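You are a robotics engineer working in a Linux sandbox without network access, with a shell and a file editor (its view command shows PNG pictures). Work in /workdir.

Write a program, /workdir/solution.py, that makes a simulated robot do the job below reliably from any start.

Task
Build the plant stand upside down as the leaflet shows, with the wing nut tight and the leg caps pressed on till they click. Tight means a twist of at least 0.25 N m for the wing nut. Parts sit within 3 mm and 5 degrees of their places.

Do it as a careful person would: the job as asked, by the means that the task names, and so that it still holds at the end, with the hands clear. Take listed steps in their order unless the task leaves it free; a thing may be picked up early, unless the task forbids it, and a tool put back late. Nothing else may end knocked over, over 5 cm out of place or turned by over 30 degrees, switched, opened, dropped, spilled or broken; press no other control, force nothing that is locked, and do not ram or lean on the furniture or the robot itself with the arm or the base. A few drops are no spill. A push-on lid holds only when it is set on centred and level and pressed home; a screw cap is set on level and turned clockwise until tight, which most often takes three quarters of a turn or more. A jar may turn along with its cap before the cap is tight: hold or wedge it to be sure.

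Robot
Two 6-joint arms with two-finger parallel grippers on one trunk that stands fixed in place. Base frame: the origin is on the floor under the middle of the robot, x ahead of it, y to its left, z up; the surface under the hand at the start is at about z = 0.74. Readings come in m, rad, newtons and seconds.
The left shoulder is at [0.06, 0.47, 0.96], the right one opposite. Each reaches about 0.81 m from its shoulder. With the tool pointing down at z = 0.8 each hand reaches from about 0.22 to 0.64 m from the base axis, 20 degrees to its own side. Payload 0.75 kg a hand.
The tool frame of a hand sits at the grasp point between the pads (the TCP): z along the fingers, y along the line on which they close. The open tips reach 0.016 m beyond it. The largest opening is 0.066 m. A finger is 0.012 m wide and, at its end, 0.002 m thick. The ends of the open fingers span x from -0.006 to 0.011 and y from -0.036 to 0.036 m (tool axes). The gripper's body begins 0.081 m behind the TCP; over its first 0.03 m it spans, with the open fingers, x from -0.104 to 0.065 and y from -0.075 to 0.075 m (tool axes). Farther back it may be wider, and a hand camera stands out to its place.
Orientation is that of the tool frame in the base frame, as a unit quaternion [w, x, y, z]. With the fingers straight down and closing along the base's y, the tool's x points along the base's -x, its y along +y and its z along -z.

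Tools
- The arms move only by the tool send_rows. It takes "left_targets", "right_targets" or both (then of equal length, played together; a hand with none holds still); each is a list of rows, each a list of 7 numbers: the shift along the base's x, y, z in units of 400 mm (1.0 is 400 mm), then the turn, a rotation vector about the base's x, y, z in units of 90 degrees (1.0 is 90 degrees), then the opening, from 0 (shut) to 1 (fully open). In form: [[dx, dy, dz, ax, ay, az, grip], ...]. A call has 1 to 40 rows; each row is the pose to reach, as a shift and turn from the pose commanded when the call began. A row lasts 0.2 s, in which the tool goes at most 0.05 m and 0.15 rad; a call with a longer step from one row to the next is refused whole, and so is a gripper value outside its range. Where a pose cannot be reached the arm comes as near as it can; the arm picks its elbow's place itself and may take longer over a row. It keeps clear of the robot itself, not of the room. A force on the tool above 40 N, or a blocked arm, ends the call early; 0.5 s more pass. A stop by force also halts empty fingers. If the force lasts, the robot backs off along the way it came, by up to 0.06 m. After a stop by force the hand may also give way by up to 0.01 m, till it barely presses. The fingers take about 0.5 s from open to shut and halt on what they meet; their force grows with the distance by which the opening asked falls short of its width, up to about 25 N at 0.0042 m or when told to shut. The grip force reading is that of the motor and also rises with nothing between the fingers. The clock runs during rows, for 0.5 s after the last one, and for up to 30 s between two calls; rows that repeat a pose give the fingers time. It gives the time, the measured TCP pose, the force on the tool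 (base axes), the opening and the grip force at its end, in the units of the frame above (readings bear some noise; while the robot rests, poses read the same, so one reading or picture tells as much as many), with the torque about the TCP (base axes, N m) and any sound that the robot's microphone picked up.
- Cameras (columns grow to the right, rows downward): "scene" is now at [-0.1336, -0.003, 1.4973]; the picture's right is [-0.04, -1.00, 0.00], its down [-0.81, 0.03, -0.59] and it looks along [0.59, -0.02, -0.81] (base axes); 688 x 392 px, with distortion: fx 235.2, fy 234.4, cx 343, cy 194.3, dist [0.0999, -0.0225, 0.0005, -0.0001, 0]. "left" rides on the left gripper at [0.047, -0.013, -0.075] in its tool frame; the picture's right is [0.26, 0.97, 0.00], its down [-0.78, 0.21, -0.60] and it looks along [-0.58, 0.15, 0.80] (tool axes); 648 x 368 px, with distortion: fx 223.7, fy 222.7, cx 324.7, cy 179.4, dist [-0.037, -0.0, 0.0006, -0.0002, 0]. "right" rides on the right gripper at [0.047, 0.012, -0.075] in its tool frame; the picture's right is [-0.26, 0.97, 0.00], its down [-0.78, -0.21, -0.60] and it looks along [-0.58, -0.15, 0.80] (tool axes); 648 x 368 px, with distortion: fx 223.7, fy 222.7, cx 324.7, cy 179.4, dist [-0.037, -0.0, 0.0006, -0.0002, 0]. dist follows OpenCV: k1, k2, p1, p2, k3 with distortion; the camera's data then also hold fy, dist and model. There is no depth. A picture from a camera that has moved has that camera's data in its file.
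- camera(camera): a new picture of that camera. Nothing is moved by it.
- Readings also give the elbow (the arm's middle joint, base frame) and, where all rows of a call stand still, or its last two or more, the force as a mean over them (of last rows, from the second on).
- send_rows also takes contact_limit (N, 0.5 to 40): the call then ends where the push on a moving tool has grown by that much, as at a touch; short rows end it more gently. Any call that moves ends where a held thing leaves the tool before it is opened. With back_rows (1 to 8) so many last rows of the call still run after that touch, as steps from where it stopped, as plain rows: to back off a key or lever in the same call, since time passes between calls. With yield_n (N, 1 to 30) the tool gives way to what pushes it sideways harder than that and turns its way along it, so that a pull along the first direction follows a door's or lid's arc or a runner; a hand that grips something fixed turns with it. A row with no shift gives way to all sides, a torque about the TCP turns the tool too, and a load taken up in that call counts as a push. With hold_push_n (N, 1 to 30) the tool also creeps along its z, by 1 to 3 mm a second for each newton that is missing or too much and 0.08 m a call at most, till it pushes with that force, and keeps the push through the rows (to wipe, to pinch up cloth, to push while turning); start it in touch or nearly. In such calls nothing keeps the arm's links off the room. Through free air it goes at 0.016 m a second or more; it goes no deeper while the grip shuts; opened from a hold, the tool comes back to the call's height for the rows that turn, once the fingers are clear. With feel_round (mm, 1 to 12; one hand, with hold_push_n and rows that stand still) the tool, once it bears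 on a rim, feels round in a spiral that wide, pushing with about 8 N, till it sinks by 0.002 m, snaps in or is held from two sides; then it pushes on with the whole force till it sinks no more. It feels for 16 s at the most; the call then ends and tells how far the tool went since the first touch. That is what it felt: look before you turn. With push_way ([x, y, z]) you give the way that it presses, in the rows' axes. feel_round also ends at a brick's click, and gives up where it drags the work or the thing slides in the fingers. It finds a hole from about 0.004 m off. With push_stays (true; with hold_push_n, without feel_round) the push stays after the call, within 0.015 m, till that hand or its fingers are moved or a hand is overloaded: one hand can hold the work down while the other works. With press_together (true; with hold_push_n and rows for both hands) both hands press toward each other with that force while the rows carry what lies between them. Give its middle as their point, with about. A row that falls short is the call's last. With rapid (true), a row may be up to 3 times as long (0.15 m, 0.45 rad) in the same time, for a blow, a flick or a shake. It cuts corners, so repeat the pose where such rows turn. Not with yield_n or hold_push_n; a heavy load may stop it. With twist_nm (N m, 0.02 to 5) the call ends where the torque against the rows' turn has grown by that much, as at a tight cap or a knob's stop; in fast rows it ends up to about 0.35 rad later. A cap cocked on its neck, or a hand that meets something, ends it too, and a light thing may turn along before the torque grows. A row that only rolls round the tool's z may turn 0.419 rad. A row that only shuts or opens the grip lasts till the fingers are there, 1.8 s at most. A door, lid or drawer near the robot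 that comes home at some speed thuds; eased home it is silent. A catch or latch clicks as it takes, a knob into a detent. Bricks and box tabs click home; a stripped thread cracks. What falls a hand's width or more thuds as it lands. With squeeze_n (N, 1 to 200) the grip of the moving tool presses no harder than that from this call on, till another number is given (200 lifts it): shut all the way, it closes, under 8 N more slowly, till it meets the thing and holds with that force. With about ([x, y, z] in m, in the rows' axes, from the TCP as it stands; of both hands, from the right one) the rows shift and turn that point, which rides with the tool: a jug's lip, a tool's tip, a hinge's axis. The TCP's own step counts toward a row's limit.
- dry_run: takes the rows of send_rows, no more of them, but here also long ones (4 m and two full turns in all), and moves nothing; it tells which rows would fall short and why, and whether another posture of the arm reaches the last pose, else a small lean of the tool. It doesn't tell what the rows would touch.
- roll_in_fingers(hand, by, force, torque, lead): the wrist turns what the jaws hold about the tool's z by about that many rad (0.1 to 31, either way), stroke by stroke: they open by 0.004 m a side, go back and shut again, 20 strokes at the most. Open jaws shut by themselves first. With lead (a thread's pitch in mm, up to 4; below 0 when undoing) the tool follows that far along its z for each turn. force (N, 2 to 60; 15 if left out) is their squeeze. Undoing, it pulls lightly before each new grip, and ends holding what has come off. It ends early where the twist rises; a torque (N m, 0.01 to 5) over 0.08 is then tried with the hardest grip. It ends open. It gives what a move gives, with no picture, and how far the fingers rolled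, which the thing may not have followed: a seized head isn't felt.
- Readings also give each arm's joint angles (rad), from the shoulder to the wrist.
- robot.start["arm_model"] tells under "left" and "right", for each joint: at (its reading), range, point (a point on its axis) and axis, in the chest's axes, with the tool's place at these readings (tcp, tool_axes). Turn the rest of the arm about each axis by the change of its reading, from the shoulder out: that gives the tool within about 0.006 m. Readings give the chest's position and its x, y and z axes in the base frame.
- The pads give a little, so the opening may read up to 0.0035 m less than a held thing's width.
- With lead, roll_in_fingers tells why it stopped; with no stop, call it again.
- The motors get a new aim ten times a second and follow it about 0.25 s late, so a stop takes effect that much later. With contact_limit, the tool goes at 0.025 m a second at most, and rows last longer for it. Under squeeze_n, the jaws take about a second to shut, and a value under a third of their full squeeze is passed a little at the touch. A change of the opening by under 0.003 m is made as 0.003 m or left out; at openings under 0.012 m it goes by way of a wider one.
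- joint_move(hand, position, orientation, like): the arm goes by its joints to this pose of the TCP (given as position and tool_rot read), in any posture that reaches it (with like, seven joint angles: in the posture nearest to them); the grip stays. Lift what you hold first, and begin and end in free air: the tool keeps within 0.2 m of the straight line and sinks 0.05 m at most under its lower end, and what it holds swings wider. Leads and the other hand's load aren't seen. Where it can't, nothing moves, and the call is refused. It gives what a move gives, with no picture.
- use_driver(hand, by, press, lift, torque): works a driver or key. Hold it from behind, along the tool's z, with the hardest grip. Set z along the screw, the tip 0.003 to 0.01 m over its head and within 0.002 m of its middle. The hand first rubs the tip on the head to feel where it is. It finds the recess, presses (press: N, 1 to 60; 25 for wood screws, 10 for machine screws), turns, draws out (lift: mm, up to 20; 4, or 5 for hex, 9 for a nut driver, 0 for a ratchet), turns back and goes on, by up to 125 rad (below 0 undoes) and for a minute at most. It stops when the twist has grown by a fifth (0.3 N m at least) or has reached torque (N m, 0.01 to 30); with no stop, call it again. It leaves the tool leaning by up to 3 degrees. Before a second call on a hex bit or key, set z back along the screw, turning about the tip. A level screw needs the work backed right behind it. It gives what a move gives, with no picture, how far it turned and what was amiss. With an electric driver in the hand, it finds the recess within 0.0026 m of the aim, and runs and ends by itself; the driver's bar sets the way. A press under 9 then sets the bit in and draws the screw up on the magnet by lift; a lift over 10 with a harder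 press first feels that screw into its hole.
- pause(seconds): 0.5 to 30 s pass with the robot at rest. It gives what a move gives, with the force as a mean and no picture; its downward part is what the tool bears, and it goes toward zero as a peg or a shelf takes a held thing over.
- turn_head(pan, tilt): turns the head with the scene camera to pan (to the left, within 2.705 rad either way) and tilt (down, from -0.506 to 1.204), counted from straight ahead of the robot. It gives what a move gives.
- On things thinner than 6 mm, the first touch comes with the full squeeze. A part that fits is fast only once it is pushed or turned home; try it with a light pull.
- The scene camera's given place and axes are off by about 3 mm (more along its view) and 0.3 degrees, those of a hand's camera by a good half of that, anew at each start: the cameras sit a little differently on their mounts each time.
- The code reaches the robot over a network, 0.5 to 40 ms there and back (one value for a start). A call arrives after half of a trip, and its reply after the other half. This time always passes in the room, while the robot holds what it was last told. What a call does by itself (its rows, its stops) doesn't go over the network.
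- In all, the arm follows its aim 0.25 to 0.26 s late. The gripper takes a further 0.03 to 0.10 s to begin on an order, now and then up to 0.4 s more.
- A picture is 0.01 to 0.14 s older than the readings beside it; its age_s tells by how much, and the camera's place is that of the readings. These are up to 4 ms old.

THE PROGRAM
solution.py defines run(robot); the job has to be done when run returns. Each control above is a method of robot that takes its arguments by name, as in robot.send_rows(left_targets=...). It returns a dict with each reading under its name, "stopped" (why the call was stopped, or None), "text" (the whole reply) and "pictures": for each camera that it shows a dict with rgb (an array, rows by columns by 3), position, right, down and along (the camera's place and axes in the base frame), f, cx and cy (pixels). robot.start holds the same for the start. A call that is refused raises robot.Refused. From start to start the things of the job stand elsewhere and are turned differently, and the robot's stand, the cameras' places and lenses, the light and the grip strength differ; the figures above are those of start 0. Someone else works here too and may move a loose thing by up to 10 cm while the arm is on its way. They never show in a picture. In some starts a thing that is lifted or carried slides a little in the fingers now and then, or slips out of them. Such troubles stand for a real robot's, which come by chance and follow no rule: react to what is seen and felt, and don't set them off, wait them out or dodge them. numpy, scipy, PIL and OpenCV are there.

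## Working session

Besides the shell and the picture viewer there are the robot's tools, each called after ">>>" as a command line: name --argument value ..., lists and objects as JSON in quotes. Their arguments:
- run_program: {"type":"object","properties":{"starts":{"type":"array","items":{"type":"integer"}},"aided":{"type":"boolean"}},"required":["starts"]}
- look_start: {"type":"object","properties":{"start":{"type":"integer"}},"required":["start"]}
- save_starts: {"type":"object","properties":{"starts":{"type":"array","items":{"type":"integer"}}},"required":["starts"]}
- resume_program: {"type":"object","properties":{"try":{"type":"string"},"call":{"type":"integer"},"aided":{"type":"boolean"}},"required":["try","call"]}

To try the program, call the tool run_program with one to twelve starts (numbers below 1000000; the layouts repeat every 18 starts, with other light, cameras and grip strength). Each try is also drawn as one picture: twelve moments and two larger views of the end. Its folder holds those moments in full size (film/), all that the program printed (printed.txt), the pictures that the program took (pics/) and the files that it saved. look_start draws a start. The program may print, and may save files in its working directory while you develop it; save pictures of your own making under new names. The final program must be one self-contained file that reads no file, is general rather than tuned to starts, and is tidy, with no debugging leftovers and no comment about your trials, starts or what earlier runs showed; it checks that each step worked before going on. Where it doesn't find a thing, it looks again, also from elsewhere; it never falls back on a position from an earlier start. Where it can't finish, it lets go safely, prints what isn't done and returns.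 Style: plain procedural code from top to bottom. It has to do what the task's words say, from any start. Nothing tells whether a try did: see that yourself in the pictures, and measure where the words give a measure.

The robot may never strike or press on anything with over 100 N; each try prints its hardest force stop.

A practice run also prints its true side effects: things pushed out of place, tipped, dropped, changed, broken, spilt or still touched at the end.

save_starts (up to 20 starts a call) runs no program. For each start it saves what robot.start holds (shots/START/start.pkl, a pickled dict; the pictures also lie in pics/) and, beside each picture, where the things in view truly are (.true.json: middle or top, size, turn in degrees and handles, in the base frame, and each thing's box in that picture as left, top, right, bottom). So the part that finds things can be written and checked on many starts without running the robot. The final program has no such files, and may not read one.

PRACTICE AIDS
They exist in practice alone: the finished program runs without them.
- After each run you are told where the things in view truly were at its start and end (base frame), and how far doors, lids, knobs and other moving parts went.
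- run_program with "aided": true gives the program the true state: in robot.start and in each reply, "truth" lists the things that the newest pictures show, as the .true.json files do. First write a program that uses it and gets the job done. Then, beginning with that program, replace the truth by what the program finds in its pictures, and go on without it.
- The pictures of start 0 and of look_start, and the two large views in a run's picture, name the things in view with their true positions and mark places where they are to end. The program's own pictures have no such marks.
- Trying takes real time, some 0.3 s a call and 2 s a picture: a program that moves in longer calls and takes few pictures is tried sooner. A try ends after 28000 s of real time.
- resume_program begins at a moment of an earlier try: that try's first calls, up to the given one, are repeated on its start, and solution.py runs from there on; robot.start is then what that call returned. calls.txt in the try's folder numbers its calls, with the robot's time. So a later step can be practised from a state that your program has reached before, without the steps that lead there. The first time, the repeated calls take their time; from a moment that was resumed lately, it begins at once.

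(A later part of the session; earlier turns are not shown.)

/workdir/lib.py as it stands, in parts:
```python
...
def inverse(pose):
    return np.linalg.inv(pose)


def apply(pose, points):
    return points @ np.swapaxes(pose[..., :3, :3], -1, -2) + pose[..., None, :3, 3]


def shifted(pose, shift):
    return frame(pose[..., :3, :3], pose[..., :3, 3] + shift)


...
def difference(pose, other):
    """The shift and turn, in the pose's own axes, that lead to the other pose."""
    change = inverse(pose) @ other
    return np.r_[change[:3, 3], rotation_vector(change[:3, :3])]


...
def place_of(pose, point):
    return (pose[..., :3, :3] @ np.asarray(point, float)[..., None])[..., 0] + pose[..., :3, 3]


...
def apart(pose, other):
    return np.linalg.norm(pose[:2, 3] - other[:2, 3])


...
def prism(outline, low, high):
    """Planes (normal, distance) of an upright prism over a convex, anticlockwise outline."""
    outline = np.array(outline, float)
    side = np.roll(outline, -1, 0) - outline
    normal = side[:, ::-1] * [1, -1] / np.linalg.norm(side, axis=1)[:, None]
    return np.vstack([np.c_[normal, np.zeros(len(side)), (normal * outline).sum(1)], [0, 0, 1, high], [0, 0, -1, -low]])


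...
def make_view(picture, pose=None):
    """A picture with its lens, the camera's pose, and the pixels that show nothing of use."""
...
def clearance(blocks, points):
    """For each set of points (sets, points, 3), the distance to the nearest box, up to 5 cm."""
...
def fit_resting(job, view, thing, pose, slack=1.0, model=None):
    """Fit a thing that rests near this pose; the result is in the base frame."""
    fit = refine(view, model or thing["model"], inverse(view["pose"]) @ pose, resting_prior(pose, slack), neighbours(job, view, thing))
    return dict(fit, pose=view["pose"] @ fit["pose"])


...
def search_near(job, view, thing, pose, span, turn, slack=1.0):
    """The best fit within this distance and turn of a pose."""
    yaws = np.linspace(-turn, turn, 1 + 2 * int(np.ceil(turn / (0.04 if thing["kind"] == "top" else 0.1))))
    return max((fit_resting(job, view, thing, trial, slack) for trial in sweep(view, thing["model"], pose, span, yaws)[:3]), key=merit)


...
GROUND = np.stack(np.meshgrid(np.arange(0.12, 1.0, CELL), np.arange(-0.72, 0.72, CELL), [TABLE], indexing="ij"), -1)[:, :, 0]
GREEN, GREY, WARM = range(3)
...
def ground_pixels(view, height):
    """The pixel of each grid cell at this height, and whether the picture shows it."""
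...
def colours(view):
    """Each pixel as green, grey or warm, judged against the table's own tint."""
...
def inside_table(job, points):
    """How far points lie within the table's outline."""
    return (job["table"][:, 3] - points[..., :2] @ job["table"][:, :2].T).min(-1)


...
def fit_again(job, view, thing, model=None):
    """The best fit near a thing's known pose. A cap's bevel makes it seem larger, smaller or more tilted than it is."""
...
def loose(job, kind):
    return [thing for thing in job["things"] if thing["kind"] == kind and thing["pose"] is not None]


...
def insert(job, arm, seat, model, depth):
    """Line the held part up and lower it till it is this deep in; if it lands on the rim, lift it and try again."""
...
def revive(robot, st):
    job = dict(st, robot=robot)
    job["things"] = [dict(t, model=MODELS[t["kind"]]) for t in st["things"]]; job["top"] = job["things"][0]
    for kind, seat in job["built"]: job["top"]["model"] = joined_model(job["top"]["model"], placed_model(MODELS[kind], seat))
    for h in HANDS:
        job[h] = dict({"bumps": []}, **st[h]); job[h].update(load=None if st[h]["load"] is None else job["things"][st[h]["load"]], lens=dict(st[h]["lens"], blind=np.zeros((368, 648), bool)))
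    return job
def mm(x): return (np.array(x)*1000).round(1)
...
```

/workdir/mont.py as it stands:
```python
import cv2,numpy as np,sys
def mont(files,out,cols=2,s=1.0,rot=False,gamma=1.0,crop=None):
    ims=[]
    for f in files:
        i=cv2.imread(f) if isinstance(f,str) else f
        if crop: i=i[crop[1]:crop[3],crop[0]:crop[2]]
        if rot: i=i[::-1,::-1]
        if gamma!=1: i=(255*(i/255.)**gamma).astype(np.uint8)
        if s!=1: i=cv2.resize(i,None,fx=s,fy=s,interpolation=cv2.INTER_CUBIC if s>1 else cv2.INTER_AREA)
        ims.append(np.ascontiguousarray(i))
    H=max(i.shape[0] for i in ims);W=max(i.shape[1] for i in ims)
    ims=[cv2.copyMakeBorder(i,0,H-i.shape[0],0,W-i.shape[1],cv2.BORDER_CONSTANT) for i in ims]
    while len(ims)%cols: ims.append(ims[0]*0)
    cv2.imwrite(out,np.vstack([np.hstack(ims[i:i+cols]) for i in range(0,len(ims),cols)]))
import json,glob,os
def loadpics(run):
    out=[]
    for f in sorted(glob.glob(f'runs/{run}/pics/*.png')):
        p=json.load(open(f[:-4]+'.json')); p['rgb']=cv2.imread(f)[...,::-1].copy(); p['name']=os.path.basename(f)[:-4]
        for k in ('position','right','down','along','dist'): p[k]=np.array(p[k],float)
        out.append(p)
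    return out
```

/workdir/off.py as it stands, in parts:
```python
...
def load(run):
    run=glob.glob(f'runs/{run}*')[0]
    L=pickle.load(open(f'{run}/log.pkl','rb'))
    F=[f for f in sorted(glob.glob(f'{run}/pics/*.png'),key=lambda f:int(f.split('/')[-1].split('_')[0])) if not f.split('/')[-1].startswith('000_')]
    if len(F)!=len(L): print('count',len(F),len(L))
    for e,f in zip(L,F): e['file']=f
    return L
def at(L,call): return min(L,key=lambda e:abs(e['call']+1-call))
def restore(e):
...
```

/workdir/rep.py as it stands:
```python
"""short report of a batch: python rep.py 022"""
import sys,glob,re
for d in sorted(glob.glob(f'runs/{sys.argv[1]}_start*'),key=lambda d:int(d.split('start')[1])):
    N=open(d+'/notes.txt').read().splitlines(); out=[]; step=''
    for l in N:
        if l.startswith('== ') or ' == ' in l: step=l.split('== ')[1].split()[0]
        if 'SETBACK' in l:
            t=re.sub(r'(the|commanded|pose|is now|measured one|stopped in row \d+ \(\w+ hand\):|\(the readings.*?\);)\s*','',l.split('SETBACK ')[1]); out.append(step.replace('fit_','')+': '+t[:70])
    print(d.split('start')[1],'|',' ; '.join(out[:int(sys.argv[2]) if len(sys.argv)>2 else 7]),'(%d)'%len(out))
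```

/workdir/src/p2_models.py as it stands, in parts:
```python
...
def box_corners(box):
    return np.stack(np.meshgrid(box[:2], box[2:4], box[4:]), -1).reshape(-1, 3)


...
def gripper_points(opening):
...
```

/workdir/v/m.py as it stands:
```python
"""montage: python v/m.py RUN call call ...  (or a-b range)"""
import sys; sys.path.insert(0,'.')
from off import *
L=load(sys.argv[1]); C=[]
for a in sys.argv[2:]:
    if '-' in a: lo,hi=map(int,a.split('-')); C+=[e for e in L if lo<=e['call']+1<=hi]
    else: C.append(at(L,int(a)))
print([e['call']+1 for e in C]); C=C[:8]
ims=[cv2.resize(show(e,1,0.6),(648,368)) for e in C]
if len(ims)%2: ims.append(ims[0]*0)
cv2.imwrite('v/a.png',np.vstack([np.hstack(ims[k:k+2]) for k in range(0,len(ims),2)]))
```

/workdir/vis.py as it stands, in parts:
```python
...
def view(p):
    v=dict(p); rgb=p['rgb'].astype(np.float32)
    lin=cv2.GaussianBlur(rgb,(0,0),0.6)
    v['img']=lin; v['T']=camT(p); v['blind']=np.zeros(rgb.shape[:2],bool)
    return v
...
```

View /workdir/v/a.png

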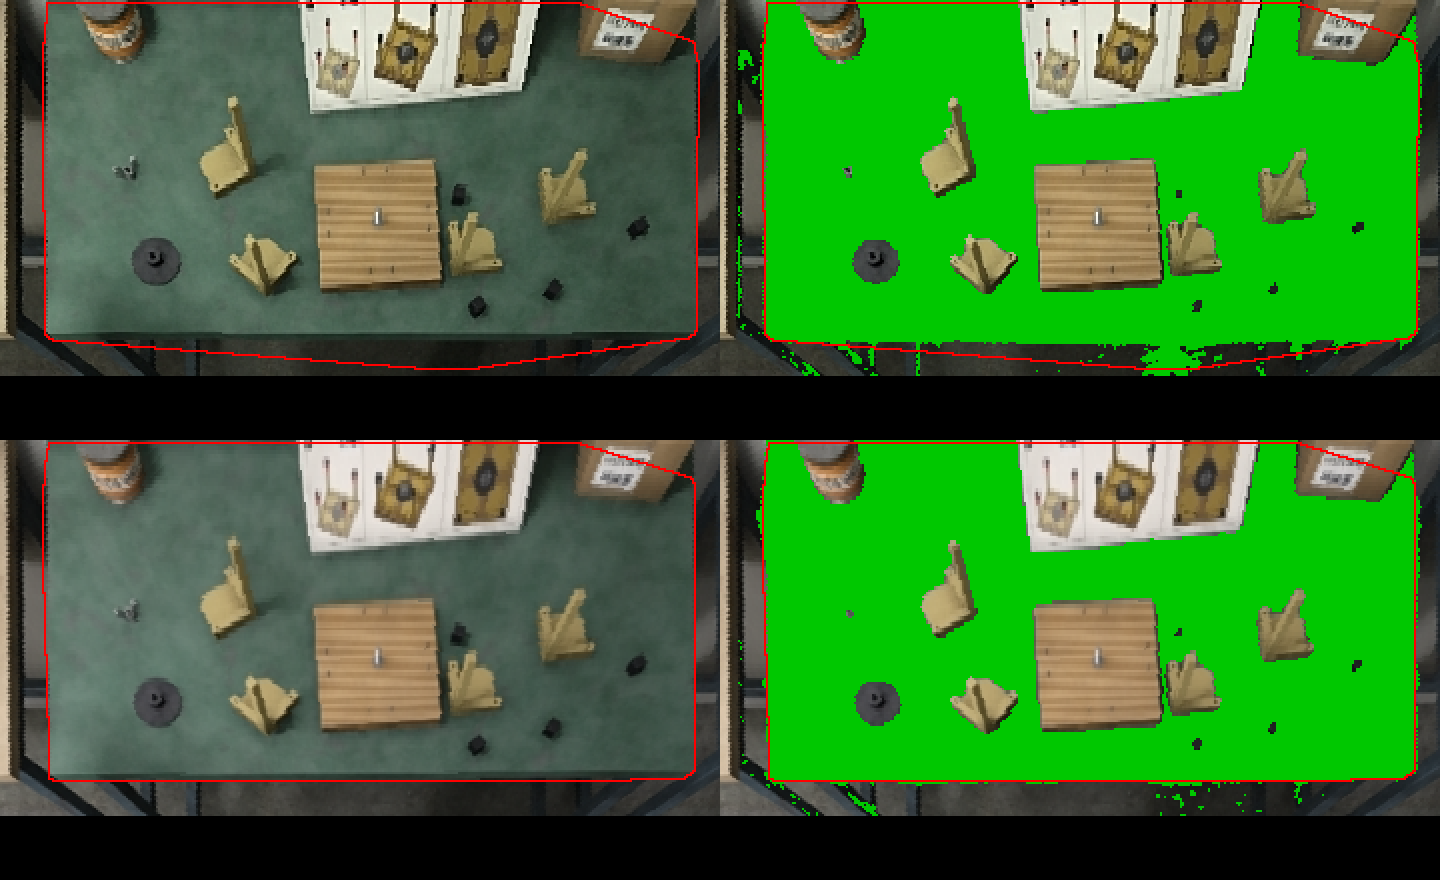

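```bash
cd /workdir; for r in 019 020 021 022 027 028; do python rep.py $r 30 2>/dev/null; done | grep -o "^[0-9]* |\|[a-z_]*: top [a-z ]*[0-9]*" | tr '\n' ' ' | sed 's/\([0-9]* |\)/\n\1/g' | grep top
cat > v/tb2.py <<'EOF'
import sys; sys.path.insert(0,'.')
from off import *
import json
def outline(view,dark,k):
    pixels, shown = ground_pixels(view, 0)
    green, light = shown & (colours(view)[pixels] == GREEN), view["image"][pixels].mean(2)
    green = cv2.morphologyEx((green & (light > dark * np.median(light[green]))).astype(np.uint8), cv2.MORPH_OPEN, np.ones((k, k), np.uint8))
    _, labels, stats, _ = cv2.connectedComponentsWithStats(green)
    cells = GROUND[labels == 1 + stats[1:, cv2.CC_STAT_AREA].argmax()][:, :2]
    return dict(table=prism(cv2.convexHull(cells.astype(np.float32))[:, 0], 0, 1)[:-2])
rows=[]
for d in sorted(glob.glob('runs/0[12]*_start*')):
    if not d.split('/')[1][:3] in ('019','020','021','022','027','028'): continue
    try: L=load(d.split('/')[1]); e=L[0]; 
    except Exception as ex: continue
    if e['arm'] is not None: continue
    p=dict(e['picture']); p['rgb']=cv2.imread(e['file'])[...,::-1].copy(); v=make_view(p)
    s=int(d.split('start')[1]); out=[]
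    for dark,k in ((0,9),(0.6,11),(0.7,11)):
        ins=inside_table(outline(v,dark,k),GROUND)>0
        out.append([int(1000*GROUND[:,c,0][ins[:,c]].min()) if ins[:,c].any() else 0 for c in (80,180,280)]+[int(1000*GROUND[80,:,1][ins[80]].min()),int(1000*GROUND[80,:,1][ins[80]].max())])
    rows.append((s%18,s,out))
for r in sorted(rows): print(*r)
EOF
python v/tb2.py
```

```text
72 | get_bearings: top is not where it was call 35 get_bearings: top is not where it was call 52 get_bearings: top is not where it was call 69 get_bearings: top is not where it was call 85 get_bearings: top is not where it was call 102 get_bearings: top is not where it was call 119 
74 | disc: top is not where it was call 491 disc: top is not where it was call 543 disc: top is not where it was call 561 disc: top is not where it was call 619 
79 | leg: top is not where it was call 150 
79 | place_top: top does not stay in its place call 219 place_top: top does not stay in its place call 355 place_top: top does not stay in its place call 481 place_top: top does not stay in its place call 608 place_top: top does not stay in its place call 736 place_top: top does not stay in its place call 864 place_top: top does not stay in its place call 995 place_top: top does not stay in its place call 1124 
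83 | place_top: top is not where it was call 59 
101 | get_bearings: top is not where it was call 35 get_bearings: top is not where it was call 52 get_bearings: top is not where it was call 69 get_bearings: top is not where it was call 86 get_bearings: top is not where it was call 103 
0 54 [[248, 248, 248, -720, 560], [248, 248, 248, -720, 560], [248, 248, 248, -720, 556]]
0 72 [[248, 248, 248, -720, 576], [260, 256, 252, -720, 576], [260, 256, 252, -720, 576]]
0 72 [[248, 248, 248, -720, 576], [260, 256, 252, -720, 576], [264, 256, 252, -720, 576]]
0 72 [[248, 248, 248, -720, 576], [260, 256, 252, -720, 576], [264, 256, 252, -720, 576]]
1 55 [[272, 276, 280, -720, 512], [276, 276, 280, -720, 512], [276, 280, 280, -720, 512]]
1 73 [[264, 264, 264, -720, 520], [268, 268, 268, -720, 520], [456, 320, 272, -359, 520]]
1 73 [[264, 264, 264, -720, 520], [268, 268, 268, -720, 520], [456, 320, 272, -359, 520]]
1 109 [[264, 268, 272, -720, 520], [276, 280, 288, -720, 512], [284, 284, 288, -720, 512]]
2 56 [[320, 320, 324, -667, 620], [324, 324, 324, -667, 620], [324, 324, 324, -667, 620]]
2 74 [[316, 316, 316, -671, 620], [320, 316, 316, -667, 620], [320, 316, 316, -667, 620]]
2 92 [[316, 316, 316, -688, 616], [320, 320, 320, -688, 612], [324, 324, 324, -688, 612]]
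2 110 [[284, 272, 300, -675, 628], [332, 328, 320, -671, 628], [332, 332, 332, -667, 624]]
2 128 [[316, 316, 316, -671, 620], [328, 320, 320, -667, 620], [332, 328, 320, -667, 620]]
3 57 [[272, 276, 276, -720, 572], [276, 280, 280, -720, 572], [276, 280, 284, -720, 572]]
3 75 [[268, 272, 272, -720, 572], [272, 272, 276, -720, 568], [0, 276, 276, -151, 568]]
3 75 [[268, 272, 272, -720, 572], [272, 272, 276, -720, 568], [0, 276, 276, -151, 568]]
3 93 [[276, 276, 276, -720, 564], [280, 280, 280, -720, 564], [288, 284, 280, -720, 564]]
3 111 [[264, 268, 268, -720, 568], [272, 272, 272, -720, 564], [272, 272, 272, -720, 564]]
4 58 [[272, 272, 272, -720, 564], [276, 280, 280, -720, 560], [276, 280, 284, -720, 560]]
4 76 [[268, 268, 272, -720, 572], [280, 284, 284, -720, 572], [288, 288, 288, -720, 572]]
4 94 [[264, 264, 264, -720, 580], [272, 272, 272, -720, 576], [280, 280, 280, -720, 572]]
5 59 [[248, 248, 248, -583, 712], [0, 0, 260, 204, 712], [0, 0, 260, 204, 712]]
5 77 [[248, 248, 248, -587, 716], [248, 248, 248, -579, 712], [0, 0, 248, 204, 712]]
5 77 [[248, 248, 248, -587, 716], [248, 248, 248, -579, 712], [0, 0, 248, 204, 712]]
5 77 [[248, 248, 248, -583, 716], [248, 248, 248, -579, 712], [0, 0, 248, 204, 712]]
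5 113 [[248, 248, 248, -571, 716], [248, 248, 248, -571, 716], [0, 0, 248, 212, 716]]
6 60 [[248, 248, 248, -627, 676], [248, 248, 248, -623, 672], [268, 260, 248, -623, 672]]
6 78 [[248, 248, 248, -627, 668], [248, 248, 248, -623, 664], [256, 252, 248, -623, 664]]
6 78 [[248, 248, 248, -627, 668], [248, 248, 248, -623, 664], [260, 252, 248, -623, 664]]
6 78 [[248, 248, 248, -623, 668], [248, 248, 248, -623, 664], [260, 252, 248, -623, 664]]
7 61 [[248, 248, 248, -631, 680], [248, 248, 248, -631, 672], [248, 248, 248, -631, 672]]
7 79 [[248, 248, 248, -623, 688], [248, 248, 248, -619, 688], [248, 248, 248, -619, 688]]
7 79 [[248, 248, 248, -623, 688], [248, 248, 248, -619, 688], [248, 248, 248, -619, 688]]
7 79 [[248, 248, 248, -623, 688], [248, 248, 248, -619, 688], [248, 248, 248, -611, 688]]
7 115 [[248, 248, 248, -627, 680], [248, 248, 248, -623, 680], [264, 248, 248, -623, 680]]
8 44 [[248, 248, 248, -635, 668], [0, 292, 264, -191, 668], [0, 296, 264, -187, 668]]
8 80 [[248, 248, 248, -623, 680], [248, 248, 248, -619, 680], [0, 248, 248, -183, 680]]
8 80 [[248, 248, 248, -623, 680], [248, 248, 248, -619, 680], [248, 248, 248, -619, 680]]
8 98 [[248, 248, 248, -631, 664], [248, 248, 248, -627, 660], [0, 248, 248, -199, 660]]
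9 63 [[248, 248, 248, -720, 564], [0, 248, 248, -175, 560], [0, 248, 248, -171, 560]]
9 81 [[248, 248, 248, -720, 564], [0, 248, 248, -179, 560], [0, 248, 248, -175, 560]]
9 99 [[248, 248, 248, -720, 576], [0, 248, 248, -163, 572], [0, 248, 248, -163, 572]]
10 64 [[264, 268, 268, -720, 564], [280, 280, 280, -720, 560], [284, 284, 284, -720, 556]]
10 82 [[264, 264, 264, -712, 576], [272, 272, 272, -712, 572], [276, 276, 276, -712, 572]]
10 82 [[264, 264, 264, -712, 576], [272, 272, 272, -712, 572], [276, 276, 276, -712, 572]]
10 100 [[268, 264, 268, -720, 568], [280, 276, 272, -720, 568], [280, 276, 272, -720, 568]]
11 83 [[248, 248, 248, -671, 620], [248, 248, 248, -667, 612], [248, 248, 248, -667, 612]]
11 101 [[248, 248, 248, -679, 620], [284, 280, 0, -595, 96], [0, 0, 260, 120, 620]]
12 66 [[264, 264, 264, -579, 716], [288, 280, 272, -575, 716], [288, 280, 272, -575, 716]]
12 84 [[268, 268, 272, -579, 716], [284, 284, 280, -575, 716], [284, 284, 284, -575, 716]]
12 84 [[272, 268, 268, -579, 716], [284, 284, 280, -575, 716], [284, 284, 284, -571, 716]]
12 102 [[268, 268, 264, -575, 716], [280, 276, 268, -571, 716], [280, 276, 268, -571, 716]]
13 85 [[248, 248, 248, -575, 716], [248, 248, 248, -571, 712], [248, 248, 248, -571, 712]]
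13 103 [[248, 248, 248, -591, 716], [248, 248, 248, -587, 716], [248, 248, 248, -587, 716]]
14 86 [[248, 248, 248, -683, 620], [248, 248, 248, -679, 616], [248, 248, 248, -679, 616]]
15 69 [[264, 264, 264, -627, 668], [284, 408, 0, -627, 36], [284, 416, 0, -627, 28]]
15 87 [[260, 260, 260, -627, 668], [276, 272, 268, -627, 664], [276, 408, 0, -627, 36]]
16 52 [[248, 248, 248, -623, 684], [248, 248, 248, -623, 680], [248, 248, 248, -623, 680]]
16 88 [[248, 248, 248, -631, 664], [248, 248, 248, -627, 660], [248, 248, 248, -627, 660]]
16 106 [[248, 248, 248, -631, 672], [248, 248, 248, -623, 668], [248, 248, 248, -623, 668]]
17 89 [[248, 248, 248, -720, 524], [248, 248, 248, -720, 520], [248, 248, 248, -720, 520]]
17 125 [[248, 248, 248, -720, 520], [248, 416, 0, -720, 20], [248, 432, 0, -720, 12]]
```

```bash
cd /workdir; head -48 runs/028_start101/notes.txt | cut -c1-150; python v/m.py 028_start101 10-35
```

```text
mount 0.99
mount 1.0
== get_bearings call 3 t 0
  found top [ 0.484 -0.007  0.76 ] 0 tilt 0.0 310 0.88
  found leg [ 0.347 -0.245  0.74 ] -24 tilt 0.0 251 0.98
  found leg [0.42  0.222 0.74 ] 156 tilt 0.0 246 0.92
  found leg [ 0.423 -0.552  0.74 ] 121 tilt 0.0 239 0.9
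  found leg [0.546 0.301 0.74 ] -170 tilt 0.0 226 0.87
  found disc [0.423 0.445 0.74 ] 0 tilt 0.0 144 0.91
  calib 239 0.93 1.5 [ -1.    3.1  -1.6  29.6 -23.9  -3.3]
  calib 254 0.89 1.5 [ -0.8  -4.1   6.8  28.9 -27.5  -6.5]
  calib 256 0.88 1.7 [  0.3  -8.3  13.7  26.6 -26.   -4.9]
  calib 265 0.91 1.9 [  0.5 -12.8  18.2  28.  -26.8  -5.5]
  calib 298 0.93 1.7 [  0.2 -11.3  18.2  25.1 -28.1  -4.1]
  calib 222 0.89 1.1 [  0.7   2.4  -6.7 -16.   14.2 -13.1]
  calib 216 0.66 4.3 [ -1.8 -18.5  13.   -3.6  16.5 -11.7]
  calib 259 0.91 5.0 [  0.4 -28.1  28.1  -9.2  14.9 -12.6]
  calib 295 0.92 5.3 [  0.4 -25.3  22.8  -9.5  17.  -15.5]
  calib 268 0.92 6.4 [  1.8 -16.8  14.6 -17.   17.4  -9.2]
SETBACK the top is not where it was call 35
== get_bearings call 35 t 5
  found top [ 0.484 -0.007  0.76 ] 0 tilt 0.0 308 0.87
  calib 233 0.91 0.9 [ -0.7   1.8  -4.3 -18.2   9.8 -16.2]
  calib 213 0.65 4.3 [ -4.8 -25.4  22.6  -4.6  10.1 -17.1]
  calib 272 0.93 5.7 [ -0.8 -24.1  25.2 -14.7  13.7  -8.9]
  calib 295 0.93 6.0 [ -0.6 -20.   18.2 -15.2  16.  -10.4]
  calib 271 0.93 6.7 [  0.6 -15.3  13.2 -19.3  17.3  -7.4]
SETBACK the top is not where it was call 52
== get_bearings call 52 t 7
  found top [ 0.484 -0.007  0.76 ] 0 tilt 0.0 311 0.88
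  calib 215 0.87 1.1 [  0.8   2.6  -5.7 -21.3  12.6 -11.6]
  calib 207 0.63 4.3 [ -5.2 -36.7  40.1  -7.7   5.4 -17.5]
  calib 273 0.94 5.6 [ -1.2 -27.5  30.1 -16.2  13.2  -9.8]
  calib 299 0.94 6.0 [ -0.7 -23.1  22.7 -16.9  15.1 -10.5]
  calib 273 0.93 6.6 [  0.4 -17.   15.4 -20.4  17.   -7.8]
SETBACK the top is not where it was call 69
== get_bearings call 69 t 9
  found top [ 0.484 -0.007  0.76 ] 0 tilt 0.0 313 0.89
  calib 235 0.88 1.1 [  1.8   2.8  -4.4 -21.3  11.7 -11.7]
  calib 210 0.64 4.8 [ -3.9 -30.   32.   -9.3   9.1 -12.9]
  calib 251 0.92 5.4 [ -0.8 -31.2  33.1 -12.9  13.4 -11.1]
  calib 289 0.91 5.6 [ -0.5 -28.2  27.7 -13.3  14.9 -12.5]
  calib 271 0.92 6.4 [  0.6 -18.4  17.2 -18.7  16.4  -8.3]
SETBACK the top is not where it was call 86
== get_bearings call 86 t 10
  found top [ 0.484 -0.007  0.76 ] 0 tilt 0.0 316 0.9
  calib 223 0.87 1.0 [ -0.1   2.4  -4.2 -20.3   9.8 -14.8]
  calib 209 0.64 4.4 [ -5.1 -26.5  25.8  -5.7   8.6 -18.3]
[11, 14, 17, 20, 24, 27, 29, 32, 35]
```

View /workdir/v/a.png

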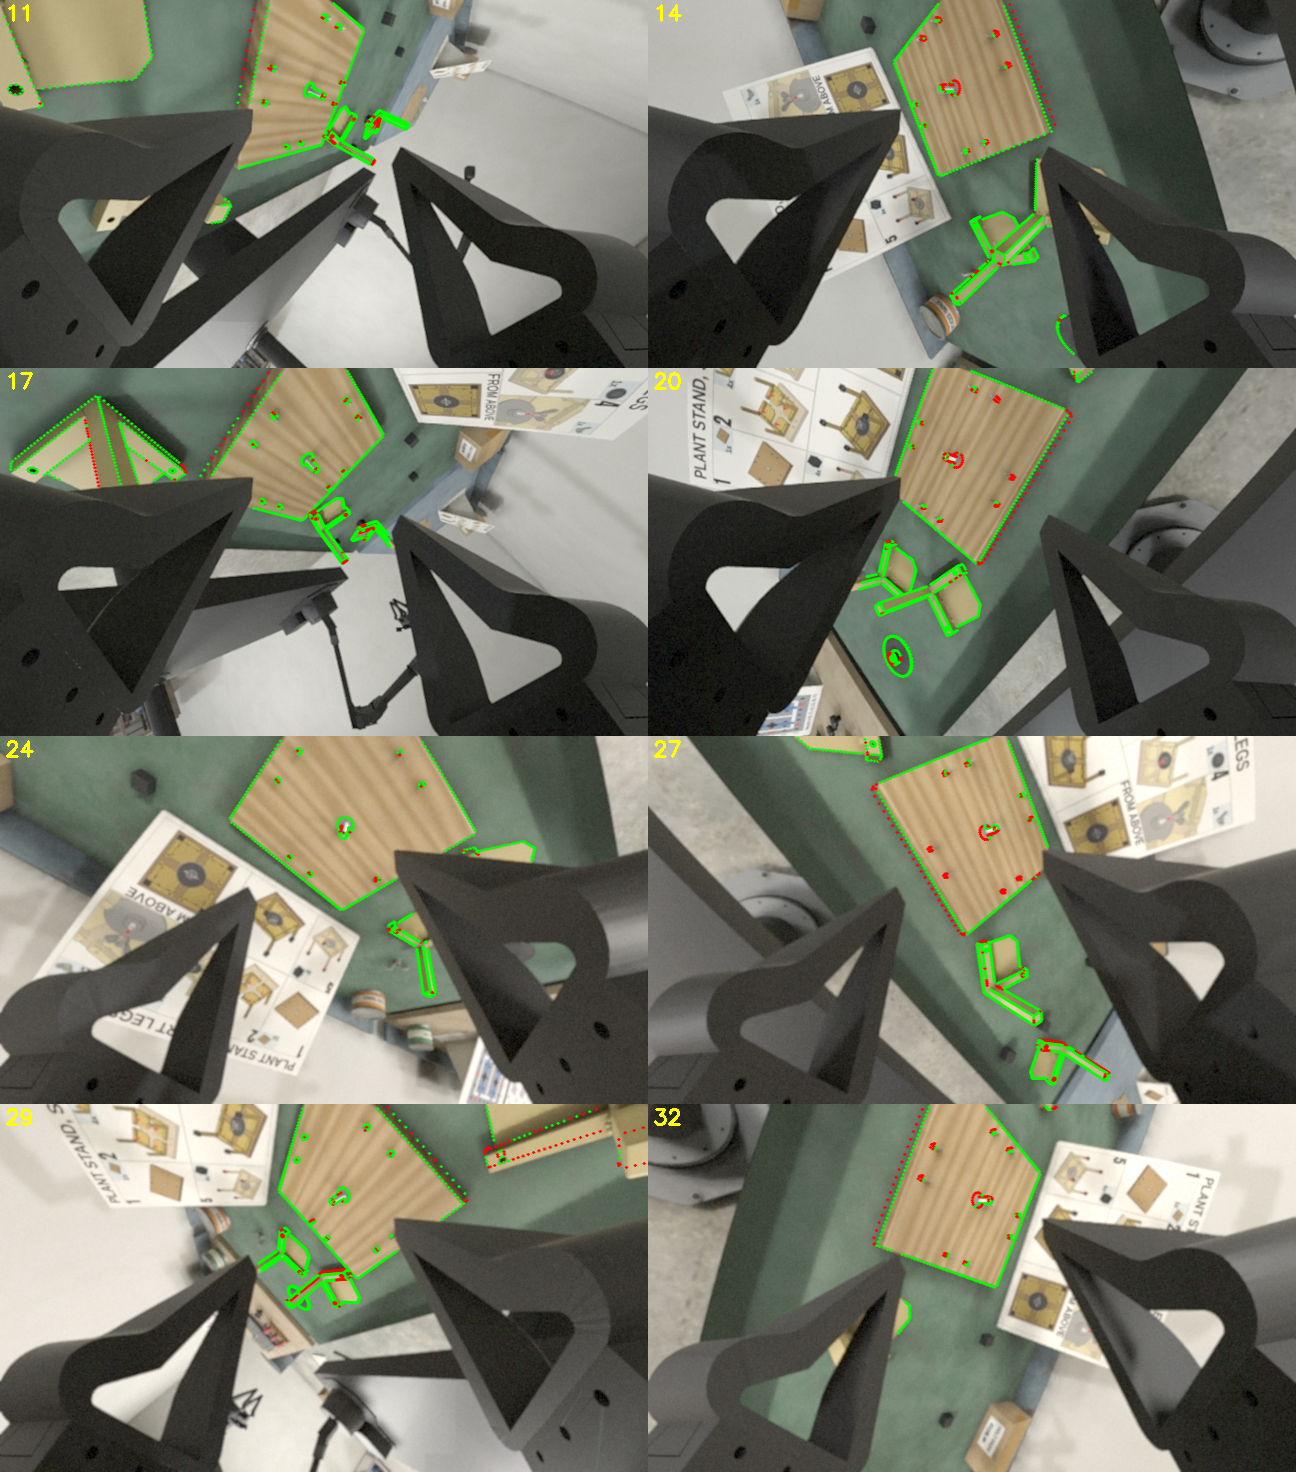

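```bash
cd /workdir; cat > v/cal.py <<'EOF'
import sys; sys.path.insert(0,'.')
from off import *
import re
for d in sorted(glob.glob('runs/02[1278]_start*')):
    N=open(d+'/notes.txt').read()
    sh=[float(x) for x in re.findall(r'calib \d+ ([\d.]+)',N)]
    if not sh or min(sh)>0.82: continue
    L=load(d.split('/')[1]); L=[e for e in L if e['arm'] is not None and not e['arm']['calibrated']][:14]
    for e in L:
        job,arm,v=restore(e); top=job['top']
        if top['pose'] is None: continue
        f=search_near(job,v,top,top['pose'],0.045,0.16,slack=6)
        if f['share']<0.84:
            out=[]
            for step in (0.004,0.008):
                g=max([f]+[fit_resting(job,v,top,shifted(f['pose'],s),6) for s in step*np.vstack([np.eye(3),-np.eye(3)])],key=merit)
                out.append((round(g['share'],2),mm(difference(f['pose'],g['pose'])[:3])))
            print(d[5:],e['call']+1,f['count'],round(f['share'],2),out)
EOF
python v/cal.py; python v/m.py 028_start128 114-140
```

```text
021_start72 13 227 0.75 [(np.float64(0.76), array([-0., -0.,  0.])), (np.float64(0.76), array([0., 0., 0.]))]
021_start72 16 258 0.8 [(np.float64(0.8), array([-0.,  0.,  0.])), (np.float64(0.8), array([0., 0., 0.]))]
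021_start72 19 277 0.83 [(np.float64(0.83), array([ 0., -0.,  0.])), (np.float64(0.83), array([ 0., -0.,  0.]))]
021_start88 16 268 0.82 [(np.float64(0.82), array([-0., -0.,  0.])), (np.float64(0.82), array([-0., -0.,  0.]))]
022_start72 8 119 0.55 [(np.float64(0.55), array([-0.,  0.,  0.])), (np.float64(0.88), array([ 21.2, -20.1, -20.7]))]
022_start72 13 223 0.79 [(np.float64(0.8), array([-0.,  0.,  0.])), (np.float64(0.79), array([0., 0., 0.]))]
022_start72 18 223 0.81 [(np.float64(0.81), array([-0., -0., -0.])), (np.float64(0.81), array([-0.1, -0. , -0. ]))]
022_start72 25 218 0.81 [(np.float64(0.82), array([ 0.1, -0. , -0.1])), (np.float64(0.82), array([ 0.1, -0. , -0. ]))]
022_start73 32 267 0.8 [(np.float64(0.8), array([ 0., -0.,  0.])), (np.float64(0.8), array([ 0., -0.,  0.]))]
027_start72 13 234 0.79 [(np.float64(0.79), array([0., 0., 0.])), (np.float64(0.79), array([0., 0., 0.]))]
027_start72 16 263 0.79 [(np.float64(0.79), array([-0., -0.,  0.])), (np.float64(0.79), array([-0., -0.,  0.]))]
027_start72 18 219 0.81 [(np.float64(0.83), array([ 0., -0.,  0.])), (np.float64(0.82), array([0., 0., 0.]))]
027_start72 25 214 0.8 [(np.float64(0.81), array([ 0.1, -0. , -0.1])), (np.float64(0.8), array([-0., -0.,  0.]))]
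028_start101 27 216 0.66 [(np.float64(0.66), array([-0. , -0. ,  0.1])), (np.float64(0.66), array([0., 0., 0.]))]
028_start101 43 213 0.65 [(np.float64(0.65), array([ 0., -0.,  0.])), (np.float64(0.65), array([0., 0., 0.]))]
028_start103 32 213 0.81 [(np.float64(0.81), array([0., 0., 0.])), (np.float64(0.81), array([0., 0., 0.]))]
[114, 117, 118, 120, 121, 124, 132, 140]
```

View /workdir/v/a.png

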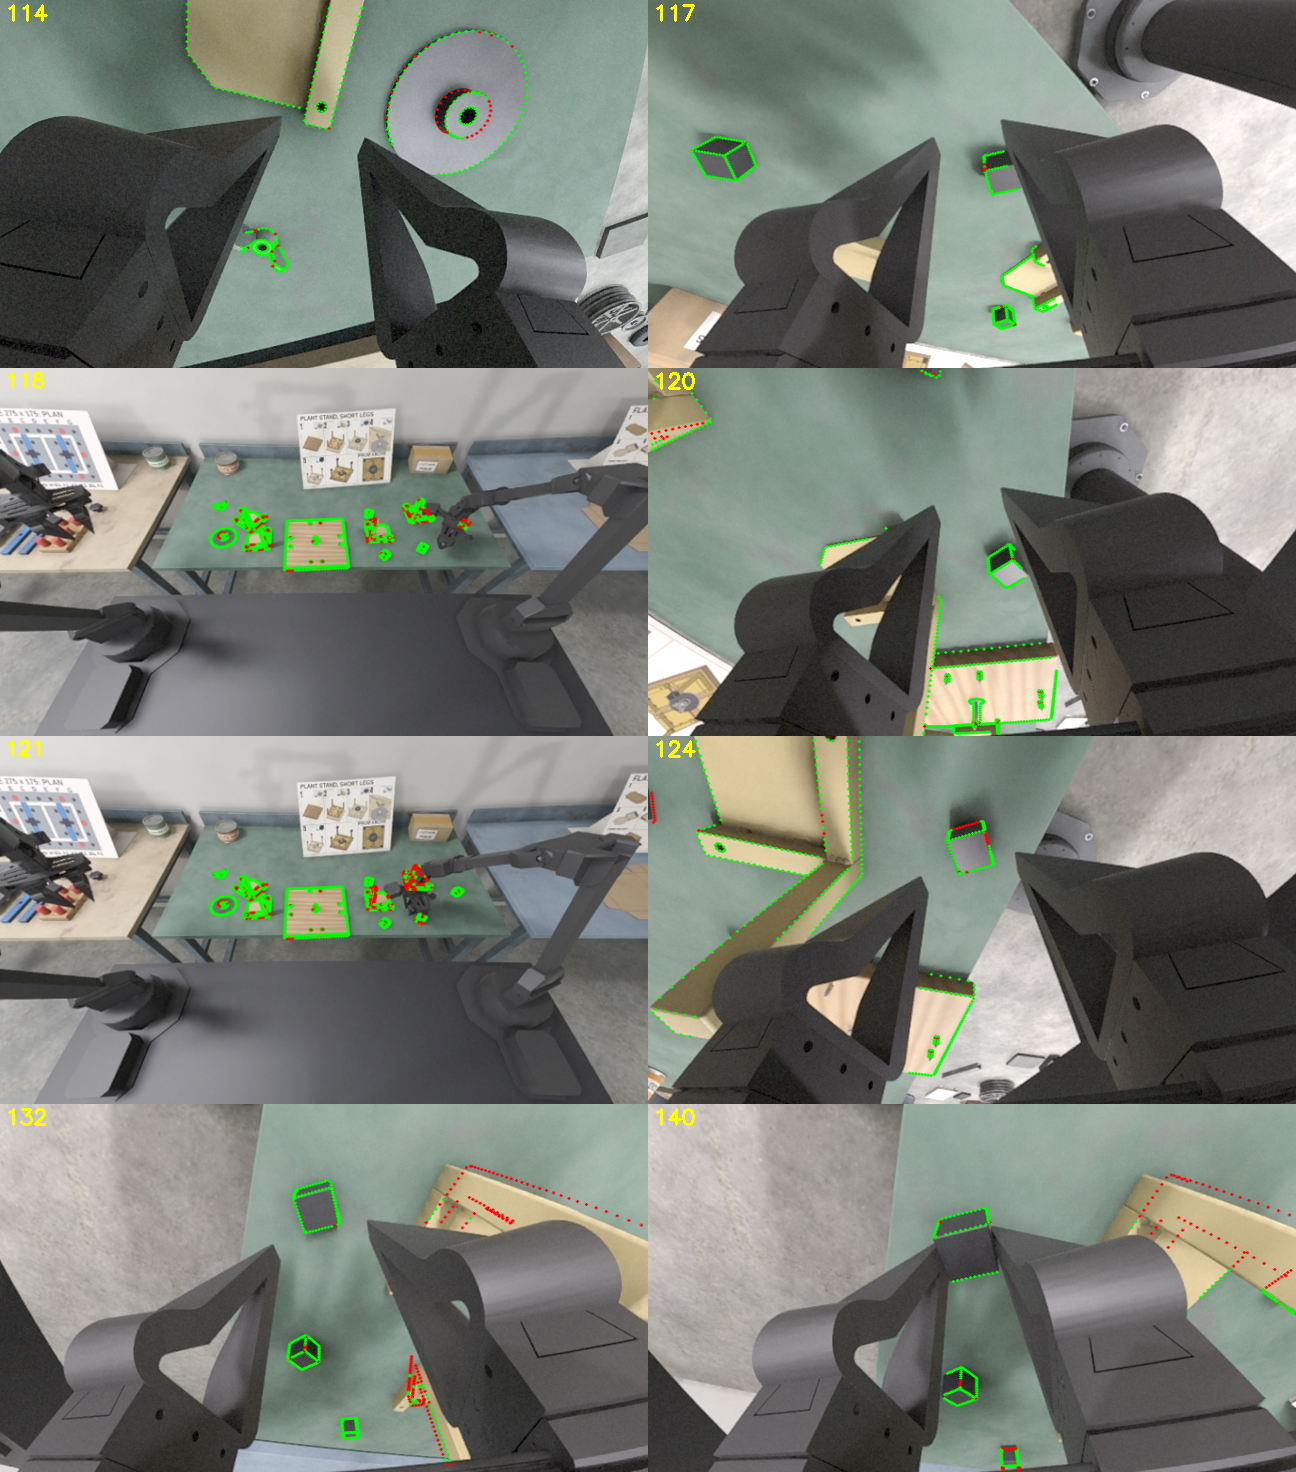

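```bash
cd /workdir; grep -n "def gripper_points" -B25 -A22 src/p2_models.py; sed -n 125,132p runs/028_start128/calls.txt | cut -c1-250; cat > v/bump.py <<'EOF'
import sys; sys.path.insert(0,'.')
from off import *
for run,call in (('028_start128',129),):
    name,st=pickle.load(open(f'runs/{run}/state_{call:04d}.pkl','rb')); job=revive(None,st); arm=job['right']
    B=arm['bumps'][-1]; print('tool',B[:3,3],'axes',B[:3,:3].round(2),'open',arm['opening'])
    for leg in loose(job,'leg'):
        if apart(leg['pose'],B)<0.2:
            print('leg',leg['pose'][:3,3]); 
            box=max(leg['model']['boxes'],key=lambda b:b[5])
            print(mm(apply(inverse(B)@leg['pose'],box_corners(box))))
            print('gap',clearance([(leg['model']['boxes'],leg['pose'])],apply(B,gripper_points(arm['opening']))[None]))
    cap=min(loose(job,'cap'),key=lambda c:apart(c['pose'],B)); print('cap',mm(place_of(inverse(B),cap['pose'][:3,3])))
    L=load(run); e=at(L,124); j,a,v=restore(e)
    for t in j['things']:
        if t['kind'] in('leg','cap') and apart(t['pose'],B)<0.2:
            f=fit_again(j,v,t); print(t['kind'],f['share'],mm(difference(t['pose'],f['pose'])))
    e=at(L,132); j,a,v=restore(e)
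    for t in j['things']:
        if t['kind'] in('leg','cap') and apart(t['pose'],B)<0.2:
            f=fit_again(j,v,t); print(t['kind'],f['share'],mm(difference(t['pose'],f['pose'])))
EOF
python v/bump.py
```

```text
178-TIP = np.array([0.004, 0.0, 0.016])
179-CAMERA_MOUNT = {"left": frame(rotation([-0.5436, -0.4175, 1.2641]), (0.047, -0.0124, -0.0757)),
180-                "right": frame(rotation([-0.4472, -0.5823, 1.7594]), (0.047, 0.0126, -0.0758))}
181-FULL_OPENING = 0.066
182-FINGER_BLADE = np.array([(0.0092, 0, 0.016), (-0.0012, 0, 0.016), (0.0215, 0.0267, -0.0456), (-0.0276, 0.0069, -0.0669),
183-                         (-0.0276, 0.0272, -0.0669), (0.0201, 0.004, -0.0493)])
184-FINGER_KNUCKLE = np.array([(0.0201 + 0.0078 * np.cos(a), y, -0.0493 + 0.0078 * np.sin(a))
185-                           for a in np.radians(np.arange(0, 360, 30)) for y in (0.004, 0.0262)]
186-                          + [(-0.0276, 0.0069, -0.0669), (0.013, 0.0272, -0.0779)])
187-BODY_POINTS = np.vstack([box_points((-0.053, 0.068, -0.078, 0.078, -0.13, -0.08), (0.0135, 0.0135, 0.025)),
188-                         box_points((-0.107, -0.065, -0.033, 0.033, -0.13, -0.08), (0.0135, 0.0135, 0.025)),
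189-                         box_points((-0.035, 0.035, -0.035, 0.035, -0.23, -0.16), 0.035)])
190-
191-
192-def both_fingers(points, opening):
193-    one = np.array(points) + (0, opening / 2, 0)
194-    return one, one * (1, -1, 1)
195-
196-
197-def finger_model(opening):
198-    corners = [(0.0185, 0.02, -0.0302), (0.0092, 0, 0.016), (-0.0012, 0, 0.0159), (-0.0206, 0.0051, -0.04)]
199-    edges = [straight_edge(a, b, 0.002) for finger in both_fingers(corners, opening) for a, b in zip(finger, finger[1:])]
200-    return make_model(edges, [], [])
201-
202-
203:def gripper_points(opening):
204-    end = np.array([(-0.002, 0, 0.016), (-0.002, 0.002, 0.016), (0.01, 0, 0.016), (0.01, 0.002, 0.016)])
205-    root = np.array([(-0.028, 0.007, -0.06), (-0.028, 0.03, -0.06), (0.028, 0.004, -0.06), (0.028, 0.03, -0.06)])
206-    finger = np.vstack([end + share * (root - end) for share in np.linspace(0, 1, 8)])
207-    finger = np.vstack([finger] + [finger[13::4] + share * (finger[15::4] - finger[13::4]) for share in (0.25, 0.5, 0.75)])
208-    return np.vstack(both_fingers(finger, opening) + (BODY_POINTS,))
209-
210-
125 326.2 s send_rows
126 327.9 s send_rows
127 329.6 s send_rows
128 331.0 s send_rows
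129 331.7 s joint_move
130 340.6 s send_rows
131 342.1 s send_rows
132 342.1 s camera
tool [ 0.3769 -0.2248  0.7832] axes [[ 0.58 -0.81  0.05]
 [-0.81 -0.58  0.04]
 [ 0.   -0.06 -1.  ]] open 0.0451
leg [ 0.459  -0.1849  0.74  ]
[[   3.9  -85.5   48.6]
 [   4.   -92.9  -71.1]
 [  16.8  -76.    48. ]
 [  16.9  -83.4  -71.7]
 [  13.5  -98.3   49.4]
 [  13.6 -105.7  -70.3]
 [  26.3  -88.8   48.8]
 [  26.4  -96.2  -70.9]]
gap [0.0102]
cap [ 6.3 12.7 42.5]
leg 0.9851485148514851 [ 9.5 -8.8  0.7  7.5 -1.5 94.4]
cap 0.0 [ 0. -0.  0.  0.  0.  0.]
cap 0.8282828282828283 [-0.5  0.6 -1.   0.   0.  16.5]
leg 0.9485294117647058 [ 8.9 -8.3 -2.4 -7.4 -0.3 96.1]
cap 0.9583333333333334 [  0.4  -1.6  -1.    0.    0.  -25.1]
cap 0.9887640449438202 [ -0.5   0.2  -0.7   0.    0.  -24.2]
```

```bash
cd /workdir; grep -B16 -A14 "cannot be lined" runs/028_start101/notes.txt | cut -c1-170; echo -----; sed -n '/== fit_leg call 2[0-9][0-9]/,/== fit_disc/p' runs/028_start115/notes.txt | grep -v "^TEXT" | cut -c1-150 | head -70; echo; cat runs/02[1278]*/notes.txt | grep -A1 calib | grep -B1 -v calib | grep calib | awk '{print int($4)}' | sort | uniq -c
```

```text
 took right cap [ 0.644 -0.248  0.74 ] lean 0.31 op 0.0223 [ 1.8  1.1 -1.5] call 192
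 relocate left cap to [0.288 0.26  0.74 ]
 took left cap [0.354 0.068 0.76 ] lean 0.0 op 0.0223 [-0.7  0.3 -0.9] call 211
 relocate left cap to [0.344 0.316 0.74 ]
 took left cap [ 0.311 -0.006  0.76 ] lean 0.0 op 0.0223 [-0.7 -0.8  1. ] call 233
== fit_leg call 249 t 25
 took right leg [ 0.412 -0.551  0.74 ] lean 0.15 op 0.0158 [0.  0.6 0. ] call 259
 bring right leg cost 1.71 torque 8.5 r 0.547
  aligned 1 [-0.3  0.3 -1.1  7.2  7.9 -3.6] call 266
  sink 0:10.4 0:7.0
  in [-0.8  0.1  6.7  2.6  1.6 -1.9]
  sink 0:3.0 0:1.2 0:1.5 3:1.3 6:1.2
 inspect leg 162 0.94 [ -0.2  -0.2   0.9   6.    8.2 -10.6] call 278
== fit_leg call 278 t 26
 took right leg [ 0.34  -0.248  0.74 ] lean 0.0 op 0.0158 [-0.1  0.5  0.1] call 289
 bring right leg cost 0.85 torque 6.9 r 0.435
SETBACK the leg cannot be lined up with its place call 331
== fit_leg call 331 t 31
 took right leg [ 0.297 -0.233  0.74 ] lean 0.0 op 0.0158 [-0.7 -0.1 -0.5] call 346
 bring right leg cost 0.85 torque 6.9 r 0.435
  aligned 2 [-0.2 -0.5  0.4 -4.6 -0.3  0.9] call 359
  sink 0:13.7 0:12.3 0:12.2 3:8.5 0:9.1 3:6.6
  in [ -0.5  -0.9   5.  -14.1  -1.3   6.3]
  sink 0:3.2 0:1.6 0:1.0 3:1.2 6:1.2
 inspect leg 208 0.79 [ 0.3  0.1  0.6  1.8 10.7 -8.8] call 375
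== fit_leg call 375 t 34
 took left leg [0.417 0.224 0.74 ] lean 0.15 op 0.0158 [ 0.7 -0.2 -0.2] call 383
 bring left leg cost 1.64 torque 8.5 r 0.548
  aligned 2 [ -0.4  -0.1   0.3  -7.1 -10.2   0.5] call 394
  sink 0:14.8 0:10.1 0:7.3
  in [ 0.5 -0.5  7.2 -0.3 -1.5 -2.3]
-----
== fit_leg call 236 t 16
 relocate right leg to [ 0.51  -0.333  0.74 ]
 took right leg [ 0.59  -0.319  0.74 ] lean 0.6 op 0.0157 [0.1 0.1 0.4] call 244
 took right leg [ 0.512 -0.331  0.74 ] lean 0.01 op 0.0157 [ 0.1 -0.1 -0.1] call 259
 bring right leg cost 0.82 torque 6.9 r 0.438
  aligned 1 [ 0.1 -0.  -0.3 -1.9  1.2  0.9] call 268
  sink 0:12.0 0:9.0 0:6.0
  in [-0.7 -0.2  5.8  0.2  5.6  1.4]
  sink 0:3.0 0:0.4
 inspect leg 225 0.88 [-0.3 -0.3  0.7 -1.7  3.1 -0.6] call 278
== fit_leg call 278 t 17
 took left leg [0.36 0.37 0.74] lean 0.15 op 0.0157 [-0.6  0.6 -0.7] call 290
 bring left leg cost 1.38 torque 8.3 r 0.536
SETBACK the left arm was stopped: stopped in row 5 (left hand): the held thing left the tool; the commanded pose is now the measured one call 294
== fit_leg call 294 t 18
  below 233 0.94 [  3.3  -4.8 -50.1  -8.6  -4.4  -1. ]
 took left leg [0.361 0.372 0.74 ] lean 0.15 op 0.0157 [ 0.2 -0.2  0.6] call 302
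 bring left leg cost 1.38 torque 8.3 r 0.536
SETBACK the left arm was stopped: stopped in row 16 (left hand): the held thing left the tool; the commanded pose is now the measured one call 306
== fit_leg call 306 t 19
  below 68 0.28 [  2.5  11.4 -37.4 -28.5  11.9  -8.1]
  found leg [0.423 0.281 0.745] 165 tilt 0.41 250 0.94
  watch nut 1.0 0.26 124 0.91 [1.  0.8 1.7] call 314
 took left leg [0.418 0.273 0.744] lean 0.6 op 0.0157 [ 0.8 -0.3 -0.3] call 318
  hold leg 157 0.99 [  -0.3  -24.2    2.4 -231.4   -0.     0.6]
 bring left leg cost 1.4 torque 8.0 r 0.531
SETBACK the leg does not sit well in the fingers call 322
== fit_leg call 322 t 22
  watch nut 1.0 0.23 122 0.88 [1.  1.  1.7] call 325
 took left leg [0.448 0.333 0.74 ] lean 0.15 op 0.0157 [ 0.2  0.2 -0.2] call 336
 bring left leg cost 1.4 torque 8.2 r 0.532
  aligned 2 [ 0.  -0.3 -0.4 -0.7  0.   0.2] call 349
  sink 0:13.5 0:11.2 0:7.9 0:7.0
  in [ 0.5 -0.3  6.3 -2.8 -5.8 -2.7]
  sink 0:2.5 0:0.6
 inspect leg 160 0.99 [  0.4  -0.5  -1.5 -12.  -13.6  -1.1] call 360
== fit_leg call 360 t 24
 relocate left leg to [0.515 0.405 0.74 ]
 took left leg [0.589 0.402 0.74 ] lean 0.45 op 0.0157 [ 0.1 -0.2 -0.2] call 369
SETBACK the left arm was stopped: stopped in row 9 (left hand): the held thing left the tool; the commanded pose is now the measured one call 373
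== fit_leg call 373 t 25
  below 180 0.94 [ 11.5 -17.4 -22.3  13.1  18.3   4.5]
 took left leg [0.556 0.401 0.74 ] lean 0.0 op 0.0157 [ 0.3 -0.4 -0.5] call 382
 bring left leg cost 0.75 torque 6.5 r 0.415
  aligned 1 [-0.4  0.3 -0.7 -2.5  4.2  1.5] call 390
  sink 0:11.2 0:7.7
  in [-0.2  0.6  7.2  0.3  3.2  1. ]
  sink 0:3.3 0:1.0 0:1.3 3:1.3 6:1.3
 inspect leg 233 0.91 [ 0.5  0.7  0.4 10.9  4.8  5.5] call 402
== fit_disc call 402 t 26

     22 1
     19 2
      6 3
     11 6
      1 7
```

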